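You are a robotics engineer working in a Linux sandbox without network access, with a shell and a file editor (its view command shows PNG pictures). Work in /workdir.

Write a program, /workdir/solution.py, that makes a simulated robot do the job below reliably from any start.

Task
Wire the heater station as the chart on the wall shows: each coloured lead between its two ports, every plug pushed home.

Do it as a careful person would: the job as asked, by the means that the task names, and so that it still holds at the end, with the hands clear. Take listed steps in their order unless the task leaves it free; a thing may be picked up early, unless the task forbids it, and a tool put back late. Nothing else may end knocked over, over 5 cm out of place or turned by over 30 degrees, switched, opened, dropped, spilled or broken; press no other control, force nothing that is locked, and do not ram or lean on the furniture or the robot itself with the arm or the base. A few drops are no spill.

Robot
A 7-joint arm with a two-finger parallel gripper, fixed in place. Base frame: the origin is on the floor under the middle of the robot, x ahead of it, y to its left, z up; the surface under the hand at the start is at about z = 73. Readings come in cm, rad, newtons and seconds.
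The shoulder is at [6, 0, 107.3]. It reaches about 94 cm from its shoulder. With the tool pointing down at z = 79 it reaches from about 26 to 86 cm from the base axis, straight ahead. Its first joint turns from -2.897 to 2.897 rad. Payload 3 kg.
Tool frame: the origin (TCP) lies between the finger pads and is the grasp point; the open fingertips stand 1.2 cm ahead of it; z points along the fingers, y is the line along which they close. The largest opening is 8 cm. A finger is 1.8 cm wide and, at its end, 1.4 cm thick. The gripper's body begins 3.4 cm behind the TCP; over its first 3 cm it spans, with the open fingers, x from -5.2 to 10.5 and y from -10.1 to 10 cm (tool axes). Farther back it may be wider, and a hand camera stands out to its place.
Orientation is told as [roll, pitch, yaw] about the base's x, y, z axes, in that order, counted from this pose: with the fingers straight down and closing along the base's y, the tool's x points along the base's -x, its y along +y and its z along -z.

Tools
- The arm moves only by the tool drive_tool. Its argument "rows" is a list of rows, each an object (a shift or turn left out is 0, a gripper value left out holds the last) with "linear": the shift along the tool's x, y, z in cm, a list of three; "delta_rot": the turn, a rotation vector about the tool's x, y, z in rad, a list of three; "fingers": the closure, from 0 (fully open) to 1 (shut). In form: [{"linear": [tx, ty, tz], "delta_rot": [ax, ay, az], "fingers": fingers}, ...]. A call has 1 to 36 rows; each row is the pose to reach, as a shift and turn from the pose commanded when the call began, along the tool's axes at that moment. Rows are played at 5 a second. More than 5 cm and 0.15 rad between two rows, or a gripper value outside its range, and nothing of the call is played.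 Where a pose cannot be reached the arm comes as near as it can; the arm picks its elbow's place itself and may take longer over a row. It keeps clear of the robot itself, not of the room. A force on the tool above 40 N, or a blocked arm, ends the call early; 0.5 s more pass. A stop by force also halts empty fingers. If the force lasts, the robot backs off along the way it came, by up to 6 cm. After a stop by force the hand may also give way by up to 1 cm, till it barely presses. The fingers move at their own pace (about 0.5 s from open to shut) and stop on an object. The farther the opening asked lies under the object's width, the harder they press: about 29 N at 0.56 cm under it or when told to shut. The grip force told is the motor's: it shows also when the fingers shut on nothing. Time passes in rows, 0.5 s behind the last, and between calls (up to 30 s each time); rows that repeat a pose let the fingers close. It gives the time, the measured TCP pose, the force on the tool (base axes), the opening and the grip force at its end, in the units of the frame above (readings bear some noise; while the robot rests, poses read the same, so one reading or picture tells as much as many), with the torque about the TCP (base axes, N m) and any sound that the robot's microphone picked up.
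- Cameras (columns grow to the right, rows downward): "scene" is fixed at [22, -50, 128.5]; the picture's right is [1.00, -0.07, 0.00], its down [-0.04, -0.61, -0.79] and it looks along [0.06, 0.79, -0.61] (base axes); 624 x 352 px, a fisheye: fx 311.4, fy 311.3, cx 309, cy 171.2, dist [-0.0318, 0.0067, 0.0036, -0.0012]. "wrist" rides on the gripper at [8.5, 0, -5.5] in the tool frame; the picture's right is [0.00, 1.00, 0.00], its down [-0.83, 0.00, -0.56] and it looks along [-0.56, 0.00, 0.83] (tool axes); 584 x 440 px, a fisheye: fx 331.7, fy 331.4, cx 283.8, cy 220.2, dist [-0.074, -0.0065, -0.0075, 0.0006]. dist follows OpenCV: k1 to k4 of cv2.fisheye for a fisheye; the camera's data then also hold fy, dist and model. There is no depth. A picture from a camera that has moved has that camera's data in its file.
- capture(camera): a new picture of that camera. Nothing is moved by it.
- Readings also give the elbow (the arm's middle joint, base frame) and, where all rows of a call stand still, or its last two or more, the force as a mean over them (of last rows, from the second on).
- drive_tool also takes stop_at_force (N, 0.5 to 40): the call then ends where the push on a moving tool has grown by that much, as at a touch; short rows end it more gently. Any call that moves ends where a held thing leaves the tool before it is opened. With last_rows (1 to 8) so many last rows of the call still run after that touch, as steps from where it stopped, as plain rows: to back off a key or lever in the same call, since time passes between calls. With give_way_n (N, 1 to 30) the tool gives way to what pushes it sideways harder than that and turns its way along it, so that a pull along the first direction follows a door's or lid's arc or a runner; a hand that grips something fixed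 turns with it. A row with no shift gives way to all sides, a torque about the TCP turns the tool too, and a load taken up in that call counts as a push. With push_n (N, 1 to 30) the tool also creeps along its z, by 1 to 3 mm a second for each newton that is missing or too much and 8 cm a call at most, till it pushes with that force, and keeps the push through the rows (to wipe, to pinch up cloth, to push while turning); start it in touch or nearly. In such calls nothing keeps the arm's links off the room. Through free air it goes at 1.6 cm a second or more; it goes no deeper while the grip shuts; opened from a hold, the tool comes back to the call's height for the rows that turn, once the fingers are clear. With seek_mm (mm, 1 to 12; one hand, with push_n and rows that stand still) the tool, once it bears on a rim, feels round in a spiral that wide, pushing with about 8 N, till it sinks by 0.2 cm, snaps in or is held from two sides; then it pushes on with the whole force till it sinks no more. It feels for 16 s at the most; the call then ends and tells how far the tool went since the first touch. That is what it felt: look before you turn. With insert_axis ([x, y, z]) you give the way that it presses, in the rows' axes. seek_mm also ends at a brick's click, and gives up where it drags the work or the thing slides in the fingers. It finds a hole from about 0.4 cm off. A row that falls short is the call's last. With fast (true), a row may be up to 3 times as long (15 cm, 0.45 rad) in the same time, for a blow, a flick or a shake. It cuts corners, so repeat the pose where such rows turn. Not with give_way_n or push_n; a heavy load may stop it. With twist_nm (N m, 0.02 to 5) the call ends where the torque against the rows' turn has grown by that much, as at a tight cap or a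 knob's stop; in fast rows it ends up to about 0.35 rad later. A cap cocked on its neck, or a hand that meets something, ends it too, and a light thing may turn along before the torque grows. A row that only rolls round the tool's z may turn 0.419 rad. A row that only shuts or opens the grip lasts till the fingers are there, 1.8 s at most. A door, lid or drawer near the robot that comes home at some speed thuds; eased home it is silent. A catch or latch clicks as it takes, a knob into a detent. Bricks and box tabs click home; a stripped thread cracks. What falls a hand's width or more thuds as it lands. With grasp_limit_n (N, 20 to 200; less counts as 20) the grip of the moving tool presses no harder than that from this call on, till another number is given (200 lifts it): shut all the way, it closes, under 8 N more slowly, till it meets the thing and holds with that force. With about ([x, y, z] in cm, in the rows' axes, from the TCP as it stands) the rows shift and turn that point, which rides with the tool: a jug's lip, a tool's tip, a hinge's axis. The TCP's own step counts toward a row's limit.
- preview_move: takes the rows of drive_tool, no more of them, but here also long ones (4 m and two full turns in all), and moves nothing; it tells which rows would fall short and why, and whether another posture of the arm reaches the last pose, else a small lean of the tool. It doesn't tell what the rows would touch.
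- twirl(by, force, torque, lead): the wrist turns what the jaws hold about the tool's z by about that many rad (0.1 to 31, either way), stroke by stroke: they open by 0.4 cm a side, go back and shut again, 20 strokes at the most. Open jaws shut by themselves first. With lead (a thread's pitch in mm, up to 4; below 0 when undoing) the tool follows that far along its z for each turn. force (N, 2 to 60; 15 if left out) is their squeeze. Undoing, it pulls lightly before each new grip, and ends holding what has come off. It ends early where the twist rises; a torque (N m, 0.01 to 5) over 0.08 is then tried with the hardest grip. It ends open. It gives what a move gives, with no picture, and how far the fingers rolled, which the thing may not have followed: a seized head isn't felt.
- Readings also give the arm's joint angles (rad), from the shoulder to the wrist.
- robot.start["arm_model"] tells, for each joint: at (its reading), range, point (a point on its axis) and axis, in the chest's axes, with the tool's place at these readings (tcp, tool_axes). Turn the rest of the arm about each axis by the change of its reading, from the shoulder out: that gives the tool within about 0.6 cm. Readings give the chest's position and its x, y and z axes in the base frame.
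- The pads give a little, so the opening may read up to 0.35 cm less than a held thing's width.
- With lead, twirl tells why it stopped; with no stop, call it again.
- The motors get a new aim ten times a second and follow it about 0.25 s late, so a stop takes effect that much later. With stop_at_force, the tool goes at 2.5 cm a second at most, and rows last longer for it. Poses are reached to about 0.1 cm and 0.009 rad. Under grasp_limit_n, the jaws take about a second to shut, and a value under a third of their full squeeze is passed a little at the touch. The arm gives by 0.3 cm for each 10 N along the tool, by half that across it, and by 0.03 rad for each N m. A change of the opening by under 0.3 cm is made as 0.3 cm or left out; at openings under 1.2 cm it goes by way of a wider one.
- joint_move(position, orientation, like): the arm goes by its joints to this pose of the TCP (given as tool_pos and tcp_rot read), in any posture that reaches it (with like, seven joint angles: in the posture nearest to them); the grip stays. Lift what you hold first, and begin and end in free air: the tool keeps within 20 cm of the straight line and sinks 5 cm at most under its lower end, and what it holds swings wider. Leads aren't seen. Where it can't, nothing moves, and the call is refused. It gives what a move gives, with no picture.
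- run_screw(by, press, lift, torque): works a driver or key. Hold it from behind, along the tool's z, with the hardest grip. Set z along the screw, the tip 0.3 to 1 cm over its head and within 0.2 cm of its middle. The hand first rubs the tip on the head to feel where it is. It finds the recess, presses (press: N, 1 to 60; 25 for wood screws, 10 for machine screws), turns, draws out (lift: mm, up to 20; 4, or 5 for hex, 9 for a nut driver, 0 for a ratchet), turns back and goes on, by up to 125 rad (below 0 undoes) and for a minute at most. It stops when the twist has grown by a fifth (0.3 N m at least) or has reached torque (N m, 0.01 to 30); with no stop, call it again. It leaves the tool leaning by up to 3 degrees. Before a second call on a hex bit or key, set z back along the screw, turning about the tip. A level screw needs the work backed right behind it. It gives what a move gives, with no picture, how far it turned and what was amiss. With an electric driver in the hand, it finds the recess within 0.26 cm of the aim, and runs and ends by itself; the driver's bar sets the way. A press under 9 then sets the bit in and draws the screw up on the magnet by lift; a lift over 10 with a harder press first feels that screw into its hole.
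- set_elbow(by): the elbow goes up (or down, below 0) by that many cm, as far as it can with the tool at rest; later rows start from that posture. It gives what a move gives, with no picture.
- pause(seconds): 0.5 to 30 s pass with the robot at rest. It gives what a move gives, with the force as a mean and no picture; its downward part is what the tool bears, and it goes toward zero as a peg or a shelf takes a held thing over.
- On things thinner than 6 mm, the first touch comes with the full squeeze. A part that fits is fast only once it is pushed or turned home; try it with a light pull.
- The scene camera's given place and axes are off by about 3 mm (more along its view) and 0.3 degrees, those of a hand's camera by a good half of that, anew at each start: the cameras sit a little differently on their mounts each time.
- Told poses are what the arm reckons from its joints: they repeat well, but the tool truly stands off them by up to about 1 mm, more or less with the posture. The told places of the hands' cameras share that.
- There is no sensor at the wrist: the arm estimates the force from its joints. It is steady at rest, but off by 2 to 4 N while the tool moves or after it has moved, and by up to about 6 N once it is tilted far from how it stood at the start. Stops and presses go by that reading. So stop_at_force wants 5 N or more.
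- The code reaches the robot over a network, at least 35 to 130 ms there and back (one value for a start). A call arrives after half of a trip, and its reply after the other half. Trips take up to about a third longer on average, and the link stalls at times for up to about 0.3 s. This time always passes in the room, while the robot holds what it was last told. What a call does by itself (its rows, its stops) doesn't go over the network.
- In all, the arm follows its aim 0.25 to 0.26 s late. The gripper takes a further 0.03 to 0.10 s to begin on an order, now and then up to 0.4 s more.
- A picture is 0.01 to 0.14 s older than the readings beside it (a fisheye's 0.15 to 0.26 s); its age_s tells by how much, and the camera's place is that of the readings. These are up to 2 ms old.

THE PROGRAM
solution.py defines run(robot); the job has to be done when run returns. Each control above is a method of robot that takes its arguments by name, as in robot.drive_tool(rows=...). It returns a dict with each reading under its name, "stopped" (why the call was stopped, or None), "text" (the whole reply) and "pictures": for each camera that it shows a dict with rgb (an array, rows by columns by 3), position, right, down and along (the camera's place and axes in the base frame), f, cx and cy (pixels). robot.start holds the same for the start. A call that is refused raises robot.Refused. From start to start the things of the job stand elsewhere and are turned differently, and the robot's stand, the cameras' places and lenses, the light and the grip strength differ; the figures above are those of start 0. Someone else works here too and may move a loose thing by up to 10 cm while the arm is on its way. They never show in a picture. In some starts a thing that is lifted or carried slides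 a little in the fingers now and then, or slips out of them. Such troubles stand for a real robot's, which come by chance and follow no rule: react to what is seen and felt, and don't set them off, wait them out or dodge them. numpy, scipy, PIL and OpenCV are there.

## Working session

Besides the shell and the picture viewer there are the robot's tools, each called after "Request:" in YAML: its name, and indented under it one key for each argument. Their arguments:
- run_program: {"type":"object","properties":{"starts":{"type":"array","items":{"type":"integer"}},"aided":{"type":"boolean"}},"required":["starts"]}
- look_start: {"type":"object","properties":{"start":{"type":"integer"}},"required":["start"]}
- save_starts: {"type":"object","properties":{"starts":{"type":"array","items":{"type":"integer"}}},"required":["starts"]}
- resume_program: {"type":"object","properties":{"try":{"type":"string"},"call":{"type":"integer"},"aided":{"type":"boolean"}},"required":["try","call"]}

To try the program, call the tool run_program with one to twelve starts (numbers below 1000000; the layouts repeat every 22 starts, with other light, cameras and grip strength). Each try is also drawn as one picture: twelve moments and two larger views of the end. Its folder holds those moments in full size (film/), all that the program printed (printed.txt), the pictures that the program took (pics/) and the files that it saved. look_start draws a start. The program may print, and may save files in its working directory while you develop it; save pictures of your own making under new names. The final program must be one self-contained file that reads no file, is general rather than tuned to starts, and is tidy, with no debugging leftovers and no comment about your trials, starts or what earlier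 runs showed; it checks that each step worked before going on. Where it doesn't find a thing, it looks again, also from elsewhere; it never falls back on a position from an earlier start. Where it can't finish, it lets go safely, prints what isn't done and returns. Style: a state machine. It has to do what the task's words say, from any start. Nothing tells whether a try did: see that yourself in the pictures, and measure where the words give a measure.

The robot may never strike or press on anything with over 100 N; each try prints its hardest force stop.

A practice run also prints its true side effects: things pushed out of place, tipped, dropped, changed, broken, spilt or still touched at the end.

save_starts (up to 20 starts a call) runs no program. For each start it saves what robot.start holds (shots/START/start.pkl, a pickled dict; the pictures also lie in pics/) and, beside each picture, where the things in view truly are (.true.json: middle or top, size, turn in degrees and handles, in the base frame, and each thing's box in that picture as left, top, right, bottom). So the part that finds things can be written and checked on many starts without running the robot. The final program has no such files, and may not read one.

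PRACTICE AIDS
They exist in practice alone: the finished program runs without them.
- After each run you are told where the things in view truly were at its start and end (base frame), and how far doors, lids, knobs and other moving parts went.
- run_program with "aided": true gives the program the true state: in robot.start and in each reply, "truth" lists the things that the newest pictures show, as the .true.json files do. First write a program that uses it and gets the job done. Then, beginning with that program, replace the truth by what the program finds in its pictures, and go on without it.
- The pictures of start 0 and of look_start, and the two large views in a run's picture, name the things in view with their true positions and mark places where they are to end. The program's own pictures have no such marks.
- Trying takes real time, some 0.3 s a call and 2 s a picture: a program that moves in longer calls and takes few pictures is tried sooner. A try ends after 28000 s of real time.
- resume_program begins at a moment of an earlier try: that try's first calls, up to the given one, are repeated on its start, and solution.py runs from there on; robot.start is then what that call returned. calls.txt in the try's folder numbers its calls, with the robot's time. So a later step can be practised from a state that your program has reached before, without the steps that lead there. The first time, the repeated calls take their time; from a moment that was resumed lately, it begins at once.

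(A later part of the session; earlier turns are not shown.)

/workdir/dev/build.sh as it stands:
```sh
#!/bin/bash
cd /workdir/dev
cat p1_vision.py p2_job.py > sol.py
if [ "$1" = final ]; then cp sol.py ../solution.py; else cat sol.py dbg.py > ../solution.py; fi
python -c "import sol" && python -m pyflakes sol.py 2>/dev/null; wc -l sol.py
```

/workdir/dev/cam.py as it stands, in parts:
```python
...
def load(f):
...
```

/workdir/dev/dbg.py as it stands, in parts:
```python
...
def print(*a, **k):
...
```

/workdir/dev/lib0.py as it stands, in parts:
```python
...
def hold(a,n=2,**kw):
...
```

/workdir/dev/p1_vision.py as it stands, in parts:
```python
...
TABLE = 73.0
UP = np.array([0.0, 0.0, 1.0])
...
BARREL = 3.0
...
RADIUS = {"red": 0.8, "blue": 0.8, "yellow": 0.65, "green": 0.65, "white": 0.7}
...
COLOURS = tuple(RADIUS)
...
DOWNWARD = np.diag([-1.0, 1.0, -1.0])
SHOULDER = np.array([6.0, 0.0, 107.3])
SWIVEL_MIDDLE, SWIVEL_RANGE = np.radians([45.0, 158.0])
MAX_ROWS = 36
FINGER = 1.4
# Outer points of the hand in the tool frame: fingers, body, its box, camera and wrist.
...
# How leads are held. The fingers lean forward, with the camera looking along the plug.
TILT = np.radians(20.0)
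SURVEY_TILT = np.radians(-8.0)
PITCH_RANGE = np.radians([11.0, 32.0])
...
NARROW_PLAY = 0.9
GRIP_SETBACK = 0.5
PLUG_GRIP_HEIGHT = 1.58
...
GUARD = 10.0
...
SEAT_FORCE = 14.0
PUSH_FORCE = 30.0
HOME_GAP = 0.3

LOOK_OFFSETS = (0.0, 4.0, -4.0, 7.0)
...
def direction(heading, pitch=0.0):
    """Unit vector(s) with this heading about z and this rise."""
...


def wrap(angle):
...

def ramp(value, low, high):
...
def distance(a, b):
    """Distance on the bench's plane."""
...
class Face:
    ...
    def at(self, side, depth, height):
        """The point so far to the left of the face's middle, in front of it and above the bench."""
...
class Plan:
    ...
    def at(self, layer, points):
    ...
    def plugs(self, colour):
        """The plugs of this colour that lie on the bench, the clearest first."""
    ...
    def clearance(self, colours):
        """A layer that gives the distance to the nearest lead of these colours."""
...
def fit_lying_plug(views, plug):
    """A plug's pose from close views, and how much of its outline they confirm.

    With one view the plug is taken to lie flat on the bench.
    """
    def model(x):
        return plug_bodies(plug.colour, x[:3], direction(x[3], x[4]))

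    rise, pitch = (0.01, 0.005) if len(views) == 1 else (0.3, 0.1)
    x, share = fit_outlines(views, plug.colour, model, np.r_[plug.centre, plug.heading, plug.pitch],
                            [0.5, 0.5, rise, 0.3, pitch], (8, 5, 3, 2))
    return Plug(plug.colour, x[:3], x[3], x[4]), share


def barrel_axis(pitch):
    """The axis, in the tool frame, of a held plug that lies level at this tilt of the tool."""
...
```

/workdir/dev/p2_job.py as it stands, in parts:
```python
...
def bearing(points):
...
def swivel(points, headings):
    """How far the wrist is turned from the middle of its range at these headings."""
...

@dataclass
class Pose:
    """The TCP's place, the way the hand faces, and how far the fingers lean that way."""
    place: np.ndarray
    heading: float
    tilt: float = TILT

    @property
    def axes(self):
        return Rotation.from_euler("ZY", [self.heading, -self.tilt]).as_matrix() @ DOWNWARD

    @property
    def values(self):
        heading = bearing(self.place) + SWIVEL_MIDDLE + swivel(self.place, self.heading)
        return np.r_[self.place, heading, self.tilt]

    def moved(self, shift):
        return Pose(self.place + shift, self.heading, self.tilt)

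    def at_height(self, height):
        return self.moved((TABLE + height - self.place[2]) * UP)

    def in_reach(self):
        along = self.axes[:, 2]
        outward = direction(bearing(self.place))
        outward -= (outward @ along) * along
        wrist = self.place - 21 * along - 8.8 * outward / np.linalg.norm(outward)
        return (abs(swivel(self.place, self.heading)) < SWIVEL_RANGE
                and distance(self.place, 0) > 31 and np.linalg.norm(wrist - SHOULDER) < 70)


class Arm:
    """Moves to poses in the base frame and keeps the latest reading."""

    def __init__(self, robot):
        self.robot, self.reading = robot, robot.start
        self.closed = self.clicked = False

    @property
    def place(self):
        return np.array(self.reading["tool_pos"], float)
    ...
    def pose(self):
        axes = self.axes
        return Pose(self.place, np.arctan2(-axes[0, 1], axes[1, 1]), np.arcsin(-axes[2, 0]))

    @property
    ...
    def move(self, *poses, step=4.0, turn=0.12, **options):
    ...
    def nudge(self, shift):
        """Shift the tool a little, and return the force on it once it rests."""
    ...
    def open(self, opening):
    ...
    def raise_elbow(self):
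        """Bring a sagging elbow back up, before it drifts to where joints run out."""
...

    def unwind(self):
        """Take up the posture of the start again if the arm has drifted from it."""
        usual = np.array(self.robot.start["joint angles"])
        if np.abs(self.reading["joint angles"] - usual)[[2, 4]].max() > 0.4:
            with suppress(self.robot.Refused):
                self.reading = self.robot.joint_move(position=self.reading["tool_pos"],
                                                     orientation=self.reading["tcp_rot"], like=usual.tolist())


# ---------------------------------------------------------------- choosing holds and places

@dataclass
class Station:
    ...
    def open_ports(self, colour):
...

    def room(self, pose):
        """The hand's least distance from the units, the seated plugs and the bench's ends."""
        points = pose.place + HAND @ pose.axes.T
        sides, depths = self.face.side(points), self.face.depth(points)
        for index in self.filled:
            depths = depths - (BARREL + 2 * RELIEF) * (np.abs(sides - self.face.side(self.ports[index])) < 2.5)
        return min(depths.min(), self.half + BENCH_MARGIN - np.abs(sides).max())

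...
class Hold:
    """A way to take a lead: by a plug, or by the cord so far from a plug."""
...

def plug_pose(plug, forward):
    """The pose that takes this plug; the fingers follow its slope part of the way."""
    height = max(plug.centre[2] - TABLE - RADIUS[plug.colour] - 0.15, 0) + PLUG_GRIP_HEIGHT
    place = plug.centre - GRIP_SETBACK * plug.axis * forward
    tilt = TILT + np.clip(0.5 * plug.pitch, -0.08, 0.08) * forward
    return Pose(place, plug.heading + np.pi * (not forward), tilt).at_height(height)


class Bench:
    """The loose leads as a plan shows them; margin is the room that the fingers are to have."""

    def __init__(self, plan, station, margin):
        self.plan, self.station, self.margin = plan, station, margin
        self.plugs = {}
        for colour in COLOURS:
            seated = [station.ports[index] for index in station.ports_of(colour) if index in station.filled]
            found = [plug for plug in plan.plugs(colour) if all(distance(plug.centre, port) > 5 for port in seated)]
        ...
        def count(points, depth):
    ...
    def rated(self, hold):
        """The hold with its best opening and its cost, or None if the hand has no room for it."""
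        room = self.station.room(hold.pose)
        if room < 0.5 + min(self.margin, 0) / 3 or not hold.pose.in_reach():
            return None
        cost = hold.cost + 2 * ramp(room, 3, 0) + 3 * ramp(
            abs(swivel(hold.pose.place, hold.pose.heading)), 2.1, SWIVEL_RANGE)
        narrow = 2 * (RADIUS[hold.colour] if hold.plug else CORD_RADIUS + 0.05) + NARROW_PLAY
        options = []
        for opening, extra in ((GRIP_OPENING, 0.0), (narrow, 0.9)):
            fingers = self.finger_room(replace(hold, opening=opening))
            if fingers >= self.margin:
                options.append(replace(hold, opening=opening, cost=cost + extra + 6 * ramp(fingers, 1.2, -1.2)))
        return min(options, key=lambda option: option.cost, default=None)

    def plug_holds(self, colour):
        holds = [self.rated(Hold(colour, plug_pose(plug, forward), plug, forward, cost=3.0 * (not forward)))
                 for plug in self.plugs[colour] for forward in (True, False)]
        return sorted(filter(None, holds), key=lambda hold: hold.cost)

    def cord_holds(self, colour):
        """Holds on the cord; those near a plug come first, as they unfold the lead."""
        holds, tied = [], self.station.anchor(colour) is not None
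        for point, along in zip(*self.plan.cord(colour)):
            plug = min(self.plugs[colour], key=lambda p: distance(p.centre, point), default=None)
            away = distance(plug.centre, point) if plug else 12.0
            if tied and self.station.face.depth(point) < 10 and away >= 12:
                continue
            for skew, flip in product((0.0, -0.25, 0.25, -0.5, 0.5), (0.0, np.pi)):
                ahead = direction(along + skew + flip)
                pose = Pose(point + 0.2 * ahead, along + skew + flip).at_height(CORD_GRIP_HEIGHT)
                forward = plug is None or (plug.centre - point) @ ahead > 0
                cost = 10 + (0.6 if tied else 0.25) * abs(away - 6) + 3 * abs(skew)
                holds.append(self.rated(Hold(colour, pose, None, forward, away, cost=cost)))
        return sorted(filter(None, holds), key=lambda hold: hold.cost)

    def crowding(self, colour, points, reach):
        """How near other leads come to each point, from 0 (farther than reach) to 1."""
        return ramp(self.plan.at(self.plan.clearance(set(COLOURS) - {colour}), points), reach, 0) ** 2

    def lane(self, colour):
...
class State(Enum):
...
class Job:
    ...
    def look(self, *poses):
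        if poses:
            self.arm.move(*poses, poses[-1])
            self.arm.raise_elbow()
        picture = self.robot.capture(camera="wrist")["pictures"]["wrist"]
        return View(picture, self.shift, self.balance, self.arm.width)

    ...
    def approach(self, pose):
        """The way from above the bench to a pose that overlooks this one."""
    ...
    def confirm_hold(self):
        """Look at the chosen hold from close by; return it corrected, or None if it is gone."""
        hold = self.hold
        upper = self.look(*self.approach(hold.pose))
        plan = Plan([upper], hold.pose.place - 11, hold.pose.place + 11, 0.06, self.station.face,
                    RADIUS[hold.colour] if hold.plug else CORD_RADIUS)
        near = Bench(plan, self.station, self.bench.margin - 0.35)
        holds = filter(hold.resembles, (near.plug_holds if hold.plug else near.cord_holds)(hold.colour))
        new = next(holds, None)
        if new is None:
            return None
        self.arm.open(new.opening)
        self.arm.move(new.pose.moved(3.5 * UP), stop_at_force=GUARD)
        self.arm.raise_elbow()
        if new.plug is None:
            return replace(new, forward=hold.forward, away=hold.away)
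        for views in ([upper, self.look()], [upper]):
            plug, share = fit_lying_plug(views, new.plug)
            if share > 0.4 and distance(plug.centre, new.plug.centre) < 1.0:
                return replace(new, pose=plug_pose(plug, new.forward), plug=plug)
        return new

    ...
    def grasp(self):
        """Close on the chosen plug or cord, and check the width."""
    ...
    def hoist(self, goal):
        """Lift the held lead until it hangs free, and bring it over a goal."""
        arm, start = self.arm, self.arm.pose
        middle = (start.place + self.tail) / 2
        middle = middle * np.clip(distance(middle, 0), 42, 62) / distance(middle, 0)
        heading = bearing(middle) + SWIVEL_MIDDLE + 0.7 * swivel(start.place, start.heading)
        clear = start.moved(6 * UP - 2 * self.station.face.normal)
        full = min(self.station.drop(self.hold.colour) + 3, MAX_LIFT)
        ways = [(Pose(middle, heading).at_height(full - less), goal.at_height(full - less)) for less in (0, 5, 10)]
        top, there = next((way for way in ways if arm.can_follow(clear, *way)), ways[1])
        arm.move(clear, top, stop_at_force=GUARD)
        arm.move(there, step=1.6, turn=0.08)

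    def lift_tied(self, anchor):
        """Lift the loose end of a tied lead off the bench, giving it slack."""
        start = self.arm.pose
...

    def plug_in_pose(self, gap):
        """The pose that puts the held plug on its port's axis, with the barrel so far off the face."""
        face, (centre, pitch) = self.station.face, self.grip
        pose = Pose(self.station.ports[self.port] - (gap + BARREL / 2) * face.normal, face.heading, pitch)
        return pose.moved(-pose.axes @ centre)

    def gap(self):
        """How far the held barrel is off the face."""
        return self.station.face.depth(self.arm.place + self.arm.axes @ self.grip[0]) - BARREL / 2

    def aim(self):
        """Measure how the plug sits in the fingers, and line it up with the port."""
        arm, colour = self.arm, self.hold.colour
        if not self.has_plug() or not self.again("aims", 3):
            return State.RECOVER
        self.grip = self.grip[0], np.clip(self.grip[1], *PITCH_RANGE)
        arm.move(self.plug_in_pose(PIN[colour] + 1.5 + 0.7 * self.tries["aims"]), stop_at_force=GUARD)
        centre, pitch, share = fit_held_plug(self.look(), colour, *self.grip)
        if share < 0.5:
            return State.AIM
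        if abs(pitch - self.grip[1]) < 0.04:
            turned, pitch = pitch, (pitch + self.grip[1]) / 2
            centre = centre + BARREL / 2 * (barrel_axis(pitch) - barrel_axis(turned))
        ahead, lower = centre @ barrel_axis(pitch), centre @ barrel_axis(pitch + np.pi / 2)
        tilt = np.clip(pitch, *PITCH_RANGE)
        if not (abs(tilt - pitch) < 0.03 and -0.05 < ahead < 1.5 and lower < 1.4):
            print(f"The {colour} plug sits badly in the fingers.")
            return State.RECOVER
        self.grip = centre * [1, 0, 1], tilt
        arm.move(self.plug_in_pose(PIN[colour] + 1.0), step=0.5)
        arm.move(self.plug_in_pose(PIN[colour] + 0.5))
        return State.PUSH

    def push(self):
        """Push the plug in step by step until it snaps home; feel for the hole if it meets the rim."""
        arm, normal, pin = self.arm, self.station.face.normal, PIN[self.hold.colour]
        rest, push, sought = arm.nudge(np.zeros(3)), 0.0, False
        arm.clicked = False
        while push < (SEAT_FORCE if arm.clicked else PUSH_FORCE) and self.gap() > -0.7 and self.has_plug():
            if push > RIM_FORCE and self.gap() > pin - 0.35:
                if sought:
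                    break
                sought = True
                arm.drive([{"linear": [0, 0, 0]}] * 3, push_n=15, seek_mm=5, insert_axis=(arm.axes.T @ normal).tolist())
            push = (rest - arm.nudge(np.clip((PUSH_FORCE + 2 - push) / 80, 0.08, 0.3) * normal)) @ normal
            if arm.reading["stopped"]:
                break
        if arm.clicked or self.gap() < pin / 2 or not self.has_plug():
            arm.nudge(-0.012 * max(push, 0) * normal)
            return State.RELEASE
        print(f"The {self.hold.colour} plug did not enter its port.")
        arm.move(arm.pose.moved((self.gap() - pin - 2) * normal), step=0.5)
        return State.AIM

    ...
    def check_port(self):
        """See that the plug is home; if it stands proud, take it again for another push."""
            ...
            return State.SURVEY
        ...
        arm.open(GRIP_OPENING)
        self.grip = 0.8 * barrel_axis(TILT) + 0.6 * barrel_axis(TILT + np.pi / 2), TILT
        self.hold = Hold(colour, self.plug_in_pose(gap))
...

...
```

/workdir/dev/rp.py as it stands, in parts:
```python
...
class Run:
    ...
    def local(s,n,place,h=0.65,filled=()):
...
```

```bash
cd /workdir/dev; python - <<'E'
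def cut(s,a,b,new):
    i=s.index(a); j=s.index(b,i) if b else len(s)
    return s[:i]+new+s[j:]
def rep(s,a,b):
    assert s.count(a)==1,(s.count(a),a)
    return s.replace(a,b)
s=open('p1_vision.py').read()
s=rep(s,"TILT = np.radians(20.0)\n","TILT, MAX_TILT = np.radians([20.0, 25.5])\nMAX_ROLL = 0.17\n")
s=rep(s,"GRIP_SETBACK = 0.5","GRIP_SETBACK = 0.7")
s=rep(s,"MAX_ROWS = 36\n","EASY_STRETCH, MAX_STRETCH = 68.5, 70.2\nEASY_POSTURE = np.array([0.0, 0.2, 0.0, 2.0, 0.0, 1.0, 0.0])\nMAX_ROWS = 36\n")
s=rep(s,"(0.01, 0.005) if len(views) == 1 else (0.3, 0.1)","(0.01, 0.005) if len(views) == 1 else (0.15, 0.1)")
open('p1_vision.py','w').write(s)
s=open('p2_job.py').read()
s=cut(s,"@dataclass\nclass Pose:","class Arm:",'''@dataclass
class Pose:
    """The TCP's place, the way the hand faces, how far the fingers lean that way, and its roll."""
    place: np.ndarray
    heading: float
    tilt: float = TILT
    roll: float = 0.0

    @property
    def axes(self):
        return Rotation.from_euler("ZXY", [self.heading, self.roll, -self.tilt]).as_matrix() @ DOWNWARD

    @property
    def values(self):
        """The pose as numbers, with the heading unwrapped to the wrist's range."""
        heading = bearing(self.place) + SWIVEL_MIDDLE + swivel(self.place, self.heading)
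        return np.r_[self.place, heading, self.tilt, self.roll]

    @property
    def stretch(self):
        """The distance from the shoulder to the wrist."""
        along = self.axes[:, 2]
        outward = direction(bearing(self.place))
        outward -= (outward @ along) * along
        return np.linalg.norm(self.place - 21 * along - 8.8 * outward / np.linalg.norm(outward) - SHOULDER)

    def moved(self, shift):
        return replace(self, place=self.place + shift)

    def at_height(self, height):
        return self.moved((TABLE + height - self.place[2]) * UP)

    def in_reach(self):
        return (abs(swivel(self.place, self.heading)) < SWIVEL_RANGE
                and distance(self.place, 0) > 31 and self.stretch < MAX_STRETCH)

    def drawn_in(self):
        """The pose, brought so far towards the robot that the arm reaches it with ease."""
        pose = self
        while pose.stretch > EASY_STRETCH and distance(pose.place, 0) > 40:
            pose = pose.moved(-direction(bearing(pose.place)))
        return pose


''')
s=rep(s,'''        axes = self.axes
        return Pose(self.place, np.arctan2(-axes[0, 1], axes[1, 1]), np.arcsin(-axes[2, 0]))
''','''        heading, roll, lean = Rotation.from_matrix(self.axes @ DOWNWARD).as_euler("ZXY")
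        return Pose(self.place, heading, -lean, roll)
''')
s=cut(s,"    def unwind(self):","# ---------------------------------------------------------------- choosing",'''    def unwind(self):
        """Swing the arm back into its upright plane if it has drifted from it; needs free air."""
        if (np.abs(self.reading["joint angles"])[[2, 4]] > [0.4, 1.3]).any():
            like = EASY_POSTURE.copy()
            like[0], like[6] = bearing(self.place), bearing(self.place) - self.pose.values[3]
            with suppress(self.robot.Refused):
                self.reading = self.robot.joint_move(position=self.reading["tool_pos"],
                                                     orientation=self.reading["tcp_rot"], like=like.tolist())


''')
s=rep(s,'''    def room(self, pose):''','''    def plug_in_pose(self, index, gap, centre, pitch):
        """The pose that puts a held barrel on a port's axis, so far off the face.

        For a far port the hand rolls round that axis, towards the robot.
        """
        port, normal = self.ports[index], self.face.normal
        for roll in np.copysign(np.linspace(0, MAX_ROLL, 9), port[1]):
            pose = Pose(port - BARREL / 2 * normal, self.face.heading, pitch, roll)
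            pose = pose.moved(-pose.axes @ centre)
            if pose.stretch < EASY_STRETCH:
                break
        return pose.moved(-gap * normal)

    def tilt_for(self, index):
        """How far the fingers have to lean on a plug to reach this port with it."""
        stretch = self.plug_in_pose(index, 0, usual_grip(TILT), TILT).stretch
        return TILT if stretch < EASY_STRETCH else MAX_TILT

    def room(self, pose):''')
s=rep(s,'''@dataclass
class Station:''','''def usual_grip(pitch):
    """Where the barrel's middle lies in the tool frame after a good grasp."""
    return GRIP_SETBACK * barrel_axis(pitch) + 0.8 * barrel_axis(pitch + np.pi / 2)


@dataclass
class Station:''')
s=cut(s,"def plug_pose(","class Bench:",'''def plug_pose(plug, forward, tilt):
    """The pose that takes this plug; the fingers follow its slope part of the way."""
    height = max(plug.centre[2] - TABLE - RADIUS[plug.colour] - 0.15, 0) + PLUG_GRIP_HEIGHT
    place = plug.centre - GRIP_SETBACK * plug.axis * forward
    tilt = min(tilt + np.clip(0.5 * plug.pitch, -0.08, 0.08) * forward, MAX_TILT)
    return Pose(place, plug.heading + np.pi * (not forward), tilt).at_height(height)


''')
s=rep(s,'''        room = self.station.room(hold.pose)
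        if room < 0.5 + min(self.margin, 0) / 3 or not hold.pose.in_reach():
            return None
''','''        room = self.station.room(hold.pose)
        if (room < 1.2 or not hold.pose.in_reach()) and hold.pose.tilt < MAX_TILT:
            return self.rated(replace(hold, pose=replace(hold.pose, tilt=MAX_TILT), cost=hold.cost + 1))
        if room < 0.5 + min(self.margin, 0) / 3 or not hold.pose.in_reach():
            return None
''')
s=rep(s,'''        holds = [self.rated(Hold(colour, plug_pose(plug, forward), plug, forward, cost=3.0 * (not forward)))
                 for plug in self.plugs[colour] for forward in (True, False)]
''','''        tilt = self.station.tilt_for(self.station.open_ports(colour)[-1])
        holds = [self.rated(Hold(colour, plug_pose(plug, forward, tilt), plug, forward, cost=3.0 * (not forward)))
                 for plug in self.plugs[colour] for forward in (True, False)]
''')
s=rep(s,"product((0.0, -0.25, 0.25, -0.5, 0.5), (0.0, np.pi))","product(np.linspace(-0.66, 0.66, 7), (0.0, np.pi))")
s=rep(s,'''        """How near other leads come to each point, from 0 (farther than reach) to 1."""
        return ramp(self.plan.at(self.plan.clearance(set(COLOURS) - {colour}), points), reach, 0) ** 2
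''','''        """How much other leads, and above all their plugs, are in the way at each point."""
        others = [other for other in COLOURS if other != colour]
        crowding = ramp(self.plan.at(self.plan.clearance(others), points), reach, 0) ** 2
        return crowding + sum(ramp(distance(points, plug.centre), reach, 2) for c in others for plug in self.plugs[c])
''')
s=rep(s,'''            self.arm.move(*poses, poses[-1])
''','''            self.arm.move(*poses, *poses[-1:] * 3)
''')
s=rep(s,'''        upper = self.look(*self.approach(hold.pose))
''','''        high, above = self.approach(hold.pose)
        self.arm.move(high)
        self.arm.unwind()
        upper = self.look(above)
''')
s=rep(s,'''        self.arm.move(new.pose.moved(3.5 * UP), stop_at_force=GUARD)
        self.arm.raise_elbow()
        if new.plug is None:
            return replace(new, forward=hold.forward, away=hold.away)
        for views in ([upper, self.look()], [upper]):
            plug, share = fit_lying_plug(views, new.plug)
            if share > 0.4 and distance(plug.centre, new.plug.centre) < 1.0:
                return replace(new, pose=plug_pose(plug, new.forward), plug=plug)
''','''        close = new.pose.moved(3.5 * UP)
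        self.arm.move(close, stop_at_force=GUARD)
        if new.plug is None:
            return replace(new, forward=hold.forward, away=hold.away)
        for views in ([upper, self.look(close)], [upper]):
            plug, share = fit_lying_plug(views, new.plug)
            if share > 0.4 and distance(plug.centre, new.plug.centre) < 1.0 and plug.centre[2] > new.plug.centre[2] - 0.2:
                return replace(new, pose=plug_pose(plug, new.forward, new.pose.tilt), plug=plug)
''')
s=rep(s,'''        ways = [(Pose(middle, heading).at_height(full - less), goal.at_height(full - less)) for less in (0, 5, 10)]
''','''        ways = [[pose.at_height(full - less).drawn_in() for pose in (Pose(middle, heading), goal)]
                for less in (0, 5, 10)]
''')
s=rep(s,'''        arm.move(there, step=1.6, turn=0.08)

''','''        arm.move(there, step=1.6, turn=0.08)
        arm.unwind()

''')
s=cut(s,"    def plug_in_pose(self, gap):","    def gap(self):",'''    def plug_in_pose(self, gap):
        return self.station.plug_in_pose(self.port, gap, *self.grip)

''')
s=rep(s,'''        tilt = np.clip(pitch, *PITCH_RANGE)
        if not (abs(tilt - pitch) < 0.03 and -0.05 < ahead < 1.5 and lower < 1.4):
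            print(f"The {colour} plug sits badly in the fingers.")
            return State.RECOVER
        self.grip = centre * [1, 0, 1], tilt
''','''        self.grip = centre * [1, 0, 1], np.clip(pitch, *PITCH_RANGE)
        firm = -0.05 < ahead < 1.6 and lower < 1.45
        if not (firm and abs(self.grip[1] - pitch) < 0.03 and self.plug_in_pose(0).in_reach()):
            print(f"The {colour} plug sits badly in the fingers.")
            return State.RECOVER
''')
s=rep(s,'''            push = (rest - arm.nudge(np.clip((PUSH_FORCE + 2 - push) / 80, 0.08, 0.3) * normal)) @ normal
            if arm.reading["stopped"]:
''','''            force = rest - arm.nudge(np.clip((PUSH_FORCE + 2 - push) / 80, 0.08, 0.3) * normal)
            push = force @ normal
            if arm.reading["stopped"] or np.linalg.norm(force - push * normal) > SIDE_FORCE:
''')
s=rep(s,"self.grip = 0.8 * barrel_axis(TILT) + 0.6 * barrel_axis(TILT + np.pi / 2), TILT","tilt = station.tilt_for(self.port)\n        self.grip = usual_grip(tilt), tilt")
open('p2_job.py','w').write(s)
s=open('p1_vision.py').read()
s=rep(s,"PUSH_FORCE = 30.0\n","PUSH_FORCE = 30.0\nSIDE_FORCE = 18.0\n")
open('p1_vision.py','w').write(s)
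E
./build.sh; python - <<'E'
from rp import *
r=Run('012_start4'); st=r.st
for i in (0,8,9):
    t=st.tilt_for(i)
    for p in (t,np.radians(20),np.radians(16)):
        q=st.plug_in_pose(i,0,usual_grip(p),p); print(i,round(np.degrees(p)),q.place,round(q.roll,2),round(q.stretch,1),q.axes[:,2], q.axes@barrel_axis(p))
r=Run('012_start7'); b=r.local(274,[75,-43,74.5],0.2,(1,2)); print([(h.pose.place[:2].round(1),round(np.degrees(wrap(h.pose.heading))),round(np.degrees(h.pose.tilt)),round(r.st.room(h.pose),1)) for h in b.cord_holds('red')][:5],len(b.cord_holds('red')))
E
```

```text
1537 sol.py
0 20 [77.32 18.96 78.  ] 0.0 59.9 [ 0.34  0.   -0.94] [1.   0.01 0.  ]
0 20 [77.32 18.96 78.  ] 0.0 59.9 [ 0.34  0.   -0.94] [1.   0.01 0.  ]
0 16 [77.32 18.96 78.  ] 0.0 60.8 [ 0.28  0.   -0.96] [ 1.    0.01 -0.  ]
8 20 [ 77.65 -35.97  77.92] -0.0 66.6 [ 0.34  0.   -0.94] [1.   0.01 0.  ]
8 20 [ 77.65 -35.97  77.92] -0.0 66.6 [ 0.34  0.   -0.94] [1.   0.01 0.  ]
8 16 [ 77.65 -35.97  77.92] -0.0 67.5 [ 0.28  0.   -0.96] [ 1.    0.01 -0.  ]
9 26 [ 77.71 -46.94  77.88] -0.17 70.1 [ 0.43 -0.15 -0.89] [1.   0.01 0.  ]
9 20 [ 77.71 -46.94  77.88] -0.17 71.0 [ 0.34 -0.16 -0.93] [ 1.    0.01 -0.  ]
9 16 [ 77.71 -46.94  77.88] -0.17 71.7 [ 0.28 -0.16 -0.95] [1.   0.01 0.  ]
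[(array([ 75.9, -43. ]), -1, 26, np.float64(0.9)), (array([ 75.9, -43. ]), -2, 26, np.float64(0.9)), (array([ 75.8, -43. ]), -4, 26, np.float64(0.8)), (array([ 75.4, -42.7]), -7, 26, np.float64(1.0)), (array([ 75.3, -42.5]), -15, 26, np.float64(0.7))] 7
```

```bash
cd /workdir/dev; python - <<'E'
from rp import *
m=pickle.load(open('../shots/1/start.pkl','rb'))['arm_model']; P=np.array(m['point']); A=np.array(m['axis']); T=np.array(m['tcp'])
print('tool along',P[6]-T, 'w->7',P[6]-P[5], np.linalg.norm(P[5]-P[1]), m['at'][3])
def d(j4):
    w=P[3]+Rotation.from_rotvec(A[3]*(j4-m['at'][3])).apply(P[5]-P[3]); return np.linalg.norm(w-P[1])
print([(j,round(d(j),2)) for j in (0.3,0.47,0.6,0.7,0.8,0.9,1.0)])
def stretch(place,along):
    v=place-20.7*along-SHOULDER; a=v@along; return np.hypot(a,np.sqrt(v@v-a*a)-8.8)
r=Run('012_start4')
for n in (776,779,784,884,932,936,939):
    q=r.log[n-1]; ax=Rotation.from_euler('xyz',q['tcp_rot']).as_matrix()@DOWNWARD
    print(n,round(d(q['joint angles'][3]),2),round(stretch(np.array(q['tool_pos']),ax[:,2]),2), round(Pose(np.array(q['tool_pos']),0,-q['tcp_rot'][1]).stretch,2))
for t in (16,20,23,26,30):
    print(t,[round(stretch(np.array([77.65,-47,77.9]),Pose(UP,0,np.radians(t),-ro).axes[:,2]),1) for ro in (0,.1,.17,.25,.35)])
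E
```

```text
tool along [-0.01 -0.01 10.  ] w->7 [  7.91   3.92 -10.69] 33.115274421330106 2.66843
[(0.3, np.float64(71.68)), (0.47, np.float64(71.93)), (0.6, np.float64(71.77)), (0.7, np.float64(71.45)), (0.8, np.float64(70.94)), (0.9, np.float64(70.26)), (1.0, np.float64(69.41))]
776 69.99 70.0 69.92
779 71.41 71.44 71.3
784 71.93 71.91 71.81
884 71.91 71.94 71.82
932 70.56 70.55 70.49
936 71.2 71.21 71.14
939 71.92 71.93 71.84
16 [np.float64(73.3), np.float64(72.4), np.float64(71.8), np.float64(71.3), np.float64(70.6)]
20 [np.float64(72.5), np.float64(71.6), np.float64(71.1), np.float64(70.6), np.float64(70.0)]
23 [np.float64(71.9), np.float64(71.1), np.float64(70.6), np.float64(70.1), np.float64(69.6)]
26 [np.float64(71.4), np.float64(70.6), np.float64(70.1), np.float64(69.7), np.float64(69.2)]
30 [np.float64(70.7), np.float64(70.0), np.float64(69.6), np.float64(69.2), np.float64(68.8)]
```

```bash
cd /workdir/dev; cat > ed.py <<'E'
def cut(s,a,b,new):
    i=s.index(a); j=s.index(b,i) if b else len(s)
    return s[:i]+new+s[j:]
def rep(s,a,b):
    assert s.count(a)==1,(s.count(a),a)
    return s.replace(a,b)
class F:
    def __init__(s,f): s.f=f; s.s=open(f).read()
    def __enter__(s): return s
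    def __exit__(s,t,*a):
        if t is None: open(s.f,'w').write(s.s)
    def cut(s,a,b,new): s.s=cut(s.s,a,b,new)
    def rep(s,a,b): s.s=rep(s.s,a,b)
E
python - <<'E'
from ed import *
with F('p1_vision.py') as f:
    f.rep("EASY_STRETCH, MAX_STRETCH = 68.5, 70.2","WRIST_BACK, WRIST_ASIDE = 20.7, 8.8\nEASY_STRETCH, MAX_STRETCH = 69.5, 71.2")
with F('p2_job.py') as f:
    f.cut("        along = self.axes[:, 2]\n","    def moved(",'''        along, span = self.axes[:, 2], self.place - SHOULDER
        return np.hypot(span @ along - WRIST_BACK, np.linalg.norm(np.cross(span, along)) - WRIST_ASIDE)

''')
E
./build.sh
```

```text
1536 sol.py
```

Request:
run_program:
  starts: [13,14,17,19,21,10]

```text
start 13: the program ran to its end; ended at 1308 s after 761 calls; force stops 0; side effects: none; picture: runs/013_start13/film.png
truly, at the start (base frame, cm): red lead middle [69.7, -31.7, 73.3]; red plug middle [65.1, -18.7, 73.8], turned 0.0 degrees; red plug middle [69.8, -17.9, 73.8], turned -25.0 degrees; yellow lead middle [53.8, -40.3, 73.3]; yellow plug middle [54.1, -29.7, 73.6], turned -77.0 degrees; yellow plug middle [58.8, -30.9, 73.6], turned -168.0 degrees; blue lead middle [61.7, 9.9, 73.3]; blue plug middle [67.1, -2.7, 73.8], turned -103.0 degrees; blue plug middle [71.1, -0.1, 73.8], turned 3.0 degrees; green lead middle [45.3, 20.0, 73.3]; green plug middle [48.3, 9.8, 73.6], turned -92.0 degrees; green plug middle [52.5, 12.2, 73.6], turned -23.0 degrees; white lead middle [55.7, -0.4, 73.3]; white plug middle [55.3, -16.5, 73.7], turned -147.0 degrees; white plug middle [59.7, -14.7, 73.7], turned 18.0 degrees
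truly, at the end (base frame, cm): red lead middle [68.7, 13.8, 76.5]; red plug middle [79.3, 1.6, 77.2], turned -88.0 degrees; red plug middle [79.3, 23.9, 77.2], turned -90.0 degrees; yellow lead middle [68.8, 12.3, 75.2]; yellow plug middle [78.5, 17.9, 77.2], turned 90.0 degrees; yellow plug middle [78.5, 6.8, 77.2], turned 91.0 degrees; blue lead middle [67.4, -20.1, 74.6]; blue plug middle [79.3, -31.1, 77.2], turned -89.0 degrees; blue plug middle [79.3, -8.8, 77.2], turned 74.0 degrees; green lead middle [68.7, -19.6, 75.1]; green plug middle [78.5, -25.1, 77.2], turned -87.0 degrees; green plug middle [78.5, -14.0, 77.2], turned -86.0 degrees; white lead middle [72.0, -19.2, 76.0]; white plug middle [78.3, -3.6, 77.2], turned -89.0 degrees; white plug middle [78.3, -42.1, 77.2], turned 90.0 degrees
truly, parts that move: brown mailer left inner wall turns from 90 (shut) to 0 (open) degrees: 0 at the start, 0 to 0 on the way, 0 at the end
The chart shows, from left to right: red, yellow, yellow, red, white, blue, green, green, blue, white
All leads are wired as the chart shows.

start 14: the program ran to its end; ended at 1374 s after 789 calls; force stops 0; side effects: none; picture: runs/013_start14/film.png
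truly, at the start (base frame, cm): red lead middle [63.3, -34.0, 73.3]; red plug middle [68.1, -21.1, 73.8], turned -39.0 degrees; red plug middle [72.2, -23.5, 73.8], turned -64.0 degrees; yellow lead middle [52.7, -45.4, 73.3]; yellow plug middle [55.2, -35.1, 73.6], turned -90.0 degrees; yellow plug middle [59.5, -37.2, 73.6], turned -179.0 degrees; blue lead middle [63.8, 15.3, 73.3]; blue plug middle [66.2, 1.8, 73.8], turned -130.0 degrees; blue plug middle [70.7, 3.4, 73.8], turned 3.0 degrees; green lead middle [72.0, 33.5, 73.3]; green plug middle [67.6, 23.9, 73.6], turned -150.0 degrees; green plug middle [72.3, 22.9, 73.6], turned -157.0 degrees; white lead middle [51.7, 1.1, 73.3]; white plug middle [52.1, -14.7, 73.7], turned -152.0 degrees; white plug middle [56.8, -13.9, 73.7], turned 2.0 degrees
truly, at the end (base frame, cm): red lead middle [67.5, 8.3, 75.2]; red plug middle [79.3, -3.4, 77.2], turned -91.0 degrees; red plug middle [79.3, 18.9, 77.2], turned -90.0 degrees; yellow lead middle [68.8, 7.3, 75.1]; yellow plug middle [78.5, 12.9, 77.2], turned -88.0 degrees; yellow plug middle [78.5, 1.8, 77.2], turned 92.0 degrees; blue lead middle [69.5, -22.8, 74.6]; blue plug middle [79.3, -13.8, 77.2], turned 90.0 degrees; blue plug middle [79.3, -36.1, 77.2], turned 89.0 degrees; green lead middle [71.4, -21.9, 75.4]; green plug middle [78.5, -19.0, 77.2], turned 91.0 degrees; green plug middle [78.5, -30.1, 77.2], turned 84.0 degrees; white lead middle [66.8, -28.0, 74.5]; white plug middle [78.3, -47.1, 77.2], turned -90.0 degrees; white plug middle [78.3, -8.6, 77.2], turned 125.0 degrees
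truly, parts that move: brown mailer left inner wall turns from 90 (shut) to 0 (open) degrees: 0 at the start, 0 to 0 on the way, 0 at the end
The chart shows, from left to right: red, yellow, yellow, red, white, blue, green, green, blue, white
All leads are wired as the chart shows.

start 17: the program ran to its end; ended at 2123 s after 1118 calls; force stops 0; side effects: none; picture: runs/013_start17/film.png
truly, at the start (base frame, cm): red lead middle [69.6, -29.3, 73.3]; red plug middle [68.4, -15.6, 73.8], turned -14.0 degrees; red plug middle [73.1, -16.0, 73.8], turned -39.0 degrees; yellow lead middle [60.5, -47.5, 73.3]; yellow plug middle [54.5, -38.8, 73.6], turned -41.0 degrees; yellow plug middle [58.9, -37.0, 73.6], turned -131.0 degrees; blue lead middle [64.4, 14.7, 73.4]; blue plug middle [67.3, 1.2, 73.8], turned 21.0 degrees; blue plug middle [71.7, 3.1, 73.8], turned 22.0 degrees; green lead middle [61.0, 24.6, 73.3]; green plug middle [54.6, 16.2, 73.6], turned -134.0 degrees; green plug middle [59.0, 14.3, 73.6], turned -151.0 degrees; white lead middle [54.3, -7.9, 73.3]; white plug middle [56.5, -23.5, 73.7], turned -145.0 degrees; white plug middle [61.0, -22.2, 73.7], turned 9.0 degrees
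truly, at the end (base frame, cm): red lead middle [71.8, 9.2, 74.6]; red plug middle [79.3, -3.4, 77.2], turned 109.0 degrees; red plug middle [79.3, 18.9, 77.2], turned 95.0 degrees; yellow lead middle [75.1, 7.8, 75.2]; yellow plug middle [78.5, 1.8, 77.2], turned 91.0 degrees; yellow plug middle [78.5, 12.9, 77.2], turned -73.0 degrees; blue lead middle [69.4, -23.5, 76.5]; blue plug middle [79.3, -13.8, 77.2], turned 82.0 degrees; blue plug middle [79.3, -36.1, 77.2], turned 88.0 degrees; green lead middle [68.9, -24.5, 75.2]; green plug middle [78.5, -19.0, 77.2], turned -90.0 degrees; green plug middle [78.5, -30.1, 77.2], turned 91.0 degrees; white lead middle [66.9, -27.9, 74.2]; white plug middle [78.3, -47.0, 77.2], turned -83.0 degrees; white plug middle [78.3, -8.6, 77.2], turned 75.0 degrees
truly, parts that move: brown mailer left inner wall turns from 90 (shut) to 0 (open) degrees: 0 at the start, 0 to 0 on the way, 0 at the end
The chart shows, from left to right: red, yellow, yellow, red, white, blue, green, green, blue, white
All leads are wired as the chart shows.

start 19: the program ran to its end; ended at 1307 s after 847 calls; force stops 0; side effects: none; picture: runs/013_start19/film.png
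truly, at the start (base frame, cm): red lead middle [72.1, -16.7, 73.4]; red plug middle [69.5, -4.3, 73.8], turned 13.0 degrees; red plug middle [74.0, -2.8, 73.8], turned -30.0 degrees; yellow lead middle [67.1, -28.0, 73.3]; yellow plug middle [64.4, -17.7, 73.6], turned -68.0 degrees; yellow plug middle [69.2, -17.6, 73.6], turned -129.0 degrees; blue lead middle [75.0, 23.5, 73.3]; blue plug middle [69.0, 11.2, 73.8], turned -165.0 degrees; blue plug middle [73.6, 9.8, 73.8], turned -33.0 degrees; green lead middle [62.0, 42.5, 73.3]; green plug middle [59.9, 32.1, 73.6], turned -136.0 degrees; green plug middle [64.7, 32.3, 73.6], turned -144.0 degrees; white lead middle [51.3, 14.2, 73.3]; white plug middle [47.9, -1.2, 73.7], turned -166.0 degrees; white plug middle [52.6, -1.6, 73.7], turned -11.0 degrees
truly, at the end (base frame, cm): red lead middle [67.5, 24.0, 75.1]; red plug middle [79.3, 33.9, 77.2], turned -90.0 degrees; red plug middle [79.3, 11.6, 77.2], turned -91.0 degrees; yellow lead middle [75.1, 24.2, 74.8]; yellow plug middle [78.5, 16.8, 77.2], turned -92.0 degrees; yellow plug middle [78.5, 27.9, 77.2], turned -90.0 degrees; blue lead middle [62.3, -11.4, 74.3]; blue plug middle [42.1, -6.3, 73.8], turned 37.0 degrees; blue plug middle [79.3, -21.1, 77.2], turned 90.0 degrees; green lead middle [68.9, -9.7, 74.9]; green plug middle [78.5, -15.1, 77.2], turned 54.0 degrees; green plug middle [78.5, -4.0, 77.2], turned -89.0 degrees; white lead middle [50.6, 14.2, 73.3]; white plug middle [47.9, -1.2, 73.7], turned -168.0 degrees; white plug middle [52.6, -1.6, 73.7], turned -135.0 degrees
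truly, parts that move: brown mailer left inner wall turns from 90 (shut) to 0 (open) degrees: 0 at the start, 0 to 0 on the way, 0 at the end
The chart shows, from left to right: red, yellow, yellow, red, white, blue, green, green, blue, white
SURVEY was cut short: the arm fell short of its aim
SURVEY was cut short: the arm fell short of its aim
SURVEY was cut short: the arm fell short of its aim
SURVEY was cut short: the arm fell short of its aim
SURVEY was cut short: the arm fell short of its aim
SURVEY was cut short: the arm fell short of its aim
SURVEY was cut short: the arm fell short of its aim
SURVEY was cut short: the arm fell short of its aim
SURVEY was cut short: the arm fell short of its aim
SURVEY was cut short: the arm fell short of its aim
SURVEY was cut short: the arm fell short of its aim
SURVEY was cut short: the arm fell short of its aim
SURVEY was cut short: the arm fell short of its aim
SURVEY was cut short: the arm fell short of its aim
SURVEY was cut short: the arm fell short of its aim
SURVEY was cut short: the arm fell short of its aim
SURVEY was cut short: the arm fell short of its aim
SURVEY was cut short: the arm fell short of its aim
SURVEY was cut short: the arm fell short of its aim
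SURVEY was cut short: the arm fell short of its aim
SURVEY was cut short: the arm fell short of its aim
SURVEY was cut short: the arm fell short of its aim
SURVEY was cut short: the arm fell short of its aim
SURVEY was cut short: the arm fell short of its aim
SURVEY was cut short: the arm fell short of its aim
SURVEY was cut short: the arm fell short of its aim
SURVEY was cut short: the arm fell short of its aim
SURVEY was cut short: the arm fell short of its aim
SURVEY was cut short: the arm fell short of its aim
SURVEY was cut short: the arm fell short of its aim
SURVEY was cut short: the arm fell short of its aim
SURVEY was cut short: the arm fell short of its aim
SURVEY was cut short: the arm fell short of its aim
SURVEY was cut short: the arm fell short of its aim
SURVEY was cut short: the arm fell short of its aim
SURVEY was cut short: the arm fell short of its aim
SURVEY was cut short: the arm fell short of its aim
SURVEY was cut short: the arm fell short of its aim
SURVEY was cut short: the arm fell short of its aim
SURVEY was cut short: the arm fell short of its aim
SURVEY was cut short: the arm fell short of its aim
Not done: the white plug is not home in port 5 from the left; the blue plug is not home in port 6 from the left; the white plug is not home in port 10 from the left.

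start 21: the program ran to its end; ended at 1338 s after 758 calls; force stops 0; side effects: none; picture: runs/013_start21/film.png
truly, at the start (base frame, cm): red lead middle [64.6, -29.1, 73.3]; red plug middle [65.7, -15.3, 73.8], turned -24.0 degrees; red plug middle [70.3, -16.5, 73.8], turned -48.0 degrees; yellow lead middle [48.1, -41.8, 73.3]; yellow plug middle [46.0, -31.5, 73.6], turned -64.0 degrees; yellow plug middle [50.8, -31.6, 73.6], turned -154.0 degrees; blue lead middle [69.6, 14.3, 73.4]; blue plug middle [73.6, 0.7, 73.8], turned -158.0 degrees; blue plug middle [77.6, 3.6, 73.8], turned -153.0 degrees; green lead middle [61.6, 20.9, 73.4]; green plug middle [53.8, 13.6, 73.6], turned -33.0 degrees; green plug middle [58.0, 11.1, 73.6], turned -34.0 degrees; white lead middle [51.3, -2.1, 73.3]; white plug middle [50.2, -17.9, 73.7], turned -137.0 degrees; white plug middle [55.0, -17.5, 73.7], turned -9.0 degrees
truly, at the end (base frame, cm): red lead middle [67.5, 8.4, 75.2]; red plug middle [79.3, -3.4, 77.2], turned -89.0 degrees; red plug middle [79.3, 18.9, 77.2], turned -90.0 degrees; yellow lead middle [68.8, 7.2, 75.2]; yellow plug middle [78.5, 12.9, 77.2], turned 89.0 degrees; yellow plug middle [78.5, 1.8, 77.2], turned -90.0 degrees; blue lead middle [69.2, -23.0, 74.8]; blue plug middle [79.3, -13.8, 77.2], turned 90.0 degrees; blue plug middle [79.3, -36.1, 77.2], turned -90.0 degrees; green lead middle [68.8, -24.2, 75.0]; green plug middle [78.5, -30.1, 77.2], turned -91.0 degrees; green plug middle [78.5, -19.0, 77.2], turned 70.0 degrees; white lead middle [67.1, -28.5, 74.6]; white plug middle [78.3, -8.6, 77.2], turned 101.0 degrees; white plug middle [78.3, -47.1, 77.2], turned -90.0 degrees
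truly, parts that move: brown mailer left inner wall turns from 90 (shut) to 0 (open) degrees: 0 at the start, 0 to 0 on the way, 0 at the end; brown mailer left wall top turns from 90 (shut) to 0 (open) degrees: 0 at the start, 0 to 0 on the way, 0 at the end; brown mailer left front ear turns from 90 (shut) to 0 (open) degrees: -0 at the start, -0 to -0 on the way, -0 at the end; brown mailer left outer wall turns from 90 (shut) to 0 (open) degrees: 0 at the start, 0 to 0 on the way, 0 at the end
The chart shows, from left to right: red, yellow, yellow, red, white, blue, green, green, blue, white
All leads are wired as the chart shows.

start 10: the program ran to its end; ended at 1687 s after 936 calls; force stops 0; side effects: none; picture: runs/013_start10/film.png
truly, at the start (base frame, cm): red lead middle [74.6, -13.7, 73.3]; red plug middle [68.0, -1.8, 73.8], turned 19.0 degrees; red plug middle [72.4, 0.0, 73.8], turned -15.0 degrees; yellow lead middle [40.5, -18.8, 73.3]; yellow plug middle [42.7, -8.5, 73.6], turned -87.0 degrees; yellow plug middle [47.0, -10.5, 73.6], turned -177.0 degrees; blue lead middle [74.7, 24.6, 73.3]; blue plug middle [66.9, 13.6, 73.8], turned 163.0 degrees; blue plug middle [71.0, 11.2, 73.8], turned -35.0 degrees; green lead middle [55.9, 41.0, 73.3]; green plug middle [56.3, 30.4, 73.6], turned -123.0 degrees; green plug middle [60.9, 31.7, 73.6], turned -130.0 degrees; white lead middle [63.9, 3.5, 73.3]; white plug middle [59.8, -10.0, 73.7], turned 157.0 degrees; white plug middle [63.8, -12.6, 73.7], turned -38.0 degrees
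truly, at the end (base frame, cm): red lead middle [68.6, 24.9, 75.2]; red plug middle [79.3, 11.6, 77.2], turned -90.0 degrees; red plug middle [79.3, 33.9, 77.2], turned 85.0 degrees; yellow lead middle [68.8, 22.9, 75.5]; yellow plug middle [78.5, 16.8, 77.2], turned -90.0 degrees; yellow plug middle [78.5, 27.9, 77.2], turned -92.0 degrees; blue lead middle [68.6, -11.6, 75.8]; blue plug middle [79.3, 1.2, 77.2], turned -91.0 degrees; blue plug middle [79.3, -21.1, 77.2], turned 87.0 degrees; green lead middle [75.2, -7.9, 75.0]; green plug middle [78.5, -4.0, 77.2], turned -79.0 degrees; green plug middle [78.5, -15.1, 77.2], turned 87.0 degrees; white lead middle [68.3, -14.1, 74.4]; white plug middle [78.3, 6.4, 77.2], turned 95.0 degrees; white plug middle [78.3, -32.1, 77.2], turned -93.0 degrees
truly, parts that move: brown mailer left inner wall turns from 90 (shut) to 0 (open) degrees: 0 at the start, 0 to 0 on the way, 0 at the end
The chart shows, from left to right: red, yellow, yellow, red, white, blue, green, green, blue, white
The white lead is not as it was seen from above.
All leads are wired as the chart shows.
```

```bash
cd /workdir/dev; python summ.py 013_start17 013_start10 | cut -c1-200; python summ.py 013_start19 | cut -c1-160 | tail -4; python summ.py 013_start13 013_start14 013_start21 | grep -E "gap|pv|STOP|HEARD|IDLE|NOSN| s0|!" | cut -c1-200; python t10.py 013 | cut -c1-150 | grep -E "^19|moves"
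```

```text
== 013_start17
 cov:bg
57 white plug 61,-22 h-73 c0.0 >aside cov:bg
101 blue plug 67,3 h-68 c0.5 >aside
137 yellow plug 55,-40 h112 c1.6 >2 p14/21 F15*
193 yellow cord-back 59,17 h-16 c11.1 >aside
222 yellow plug 61,22 h149 c0.0 >1 p18/21 s0.56 F16*
276 red plug 68,-17 h83 c1.7 >3 p20/20 F14*
336 red plug-back 44,-1 h33 c3.0 >aside
372 red plug 55,27 h130 c0.0 >0 p19/20 F19*
436 green plug 52,13 h167 c1.6 >7 p15/20 s0.56 F18*
488 green cord-back 55,-42 h13 c10.9 >aside
519 green plug 63,-10 h125 c0.0 >6 p19/20 F15*
567 blue plug 43,-50 h-107 c0.0 >8 p17/20 F30*
641 blue plug 49,-54 h-110 c0.0 >5 p20/22 F22*
700 white plug 54,1 h82 c0.0 >9 p32/28 s0.36 p32/28 s0.44 p32/28 s0.41
754 white plug 43,-49 h-108 c0.0 >9 p25/25 F15*
809 white plug 47,-8 h103 c0.0 >4 p22/23 s0.47 p22/23 s0.45 p22/23 s0.39
850 white plug 44,-6 h128 c0.0 >4 p23/25 s0.36 p31/25 s0.22 p31/25 s0.23
891 white plug 44,-6 h128 c0.0 >4 p31/25 s0.20 p31/25 s0.25 p31/25 s0.23
932 white plug 44,-6 h128 c0.0 >4 p24/24 s0.39 p24/24 s0.30 p24/24 s0.41
973 white plug 44,-6 h128 c0.0 >4 p24/25 s0.39 p24/25 s0.39 p24/25 s0.36
1014 white plug 44,-6 h127 c0.0 >4 p31/25 s0.27 p24/25 s0.42 p31/25 s0.42
1055 white plug 44,-6 h128 c0.0 >4 p24/25 s0.50 F19* !1118 All leads are wired as the chart shows. END 2123s
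== 013_start10
60 white plug 60,-10 h-120 c2.8 >aside !66 The white lead is not as it was seen from above.
79 white plug 64,-12 h-122 c2.9 >aside
121 blue plug-back 68,14 h58 c3.6 >aside
157 red plug-back 69,-3 h-67 c4.9 >aside
194 green plug 61,32 h-73 c2.1 >7 p19/20 F18*
252 green cord 59,-1 h141 c10.2 >aside
285 green plug 60,1 h130 c0.0 >6 p19/20 F19*
341 blue plug 42,32 h57 c0.0 >8 p19/20 F14*
407 blue cord-back 55,-17 h-64 c25.2 n >aside
437 blue cord 53,-6 h164 c20.2 >aside
467 blue plug-back 57,8 h-58 c18.3 n >aside
497 blue plug 49,2 h147 c0.0 >5 p24/25 F18*
555 yellow cord 40,-14 h62 c10.0 >aside
588 yellow plug 51,36 h172 c0.0 >2 p19/20 F21*
639 yellow plug 66,36 h60 c0.0 >1 p19/20 F18*
690 red plug 55,-44 h-85 c0.0 >3 p20/21 F15*
752 red plug 48,41 h128 c0.0 >0 p19/20 F15*
813 white plug 54,19 h67 c0.0 >9 p20/21 F20*
873 white plug 42,6 h97 c0.0 >4 p19/20 F21* !936 All leads are wired as the chart shows. END 1686s
402 green plug 36,3 h125 c0.0 >7 p19/20 F15*
457 green plug 62,2 h83 c0.0 >6 p21/22 F19*
514 blue plug 43,38 h83 c0.0 >8 p19/20 F18*
581 blue plug-back 42,-14 h7 c7.0 >aside !604 SURVEY was cut short: the arm fell short of its aim !610 SURVEY was cut short: the arm fell short of its aim !616 
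591 white plug 40,9 h103 c0.0 >9 p20/21 F16* IDLE@646
688 white plug 57,-17 h-52 c0.9 >4 p20/20 F14* !761 All leads are wired as the chart shows. END 1308s
317 red plug 42,32 h87 c0.0 >3 p22/23 s0.38 p22/23 s0.48 p22/23 s0.50 F16*
725 white plug 42,-9 h122 c0.0 >4 p19/20 F18* !788 All leads are wired as the chart shows. END 1374s
694 white plug 44,-9 h117 c0.0 >4 p19/20 F15* !758 All leads are wired as the chart shows. END 1338s
10 joint_moves 16 max|j3| 1.285 min j2 -0.927
13 joint_moves 13 max|j3| 2.276 min j2 -0.665
14 joint_moves 9 max|j3| 2.372 min j2 -0.723
17 joint_moves 17 max|j3| 1.438 min j2 -0.733
19 587 w2.8 [ 42 -14  87] h6 j[-0.7 -0.   0.5  1.3  0.1] -> [ 43 -14  78] h8 j[-0.5  0.3  0.3  2.2  0.1]
19 joint_moves 6 max|j3| 1.381 min j2 -0.677
21 joint_moves 10 max|j3| 1.445 min j2 -0.744
```

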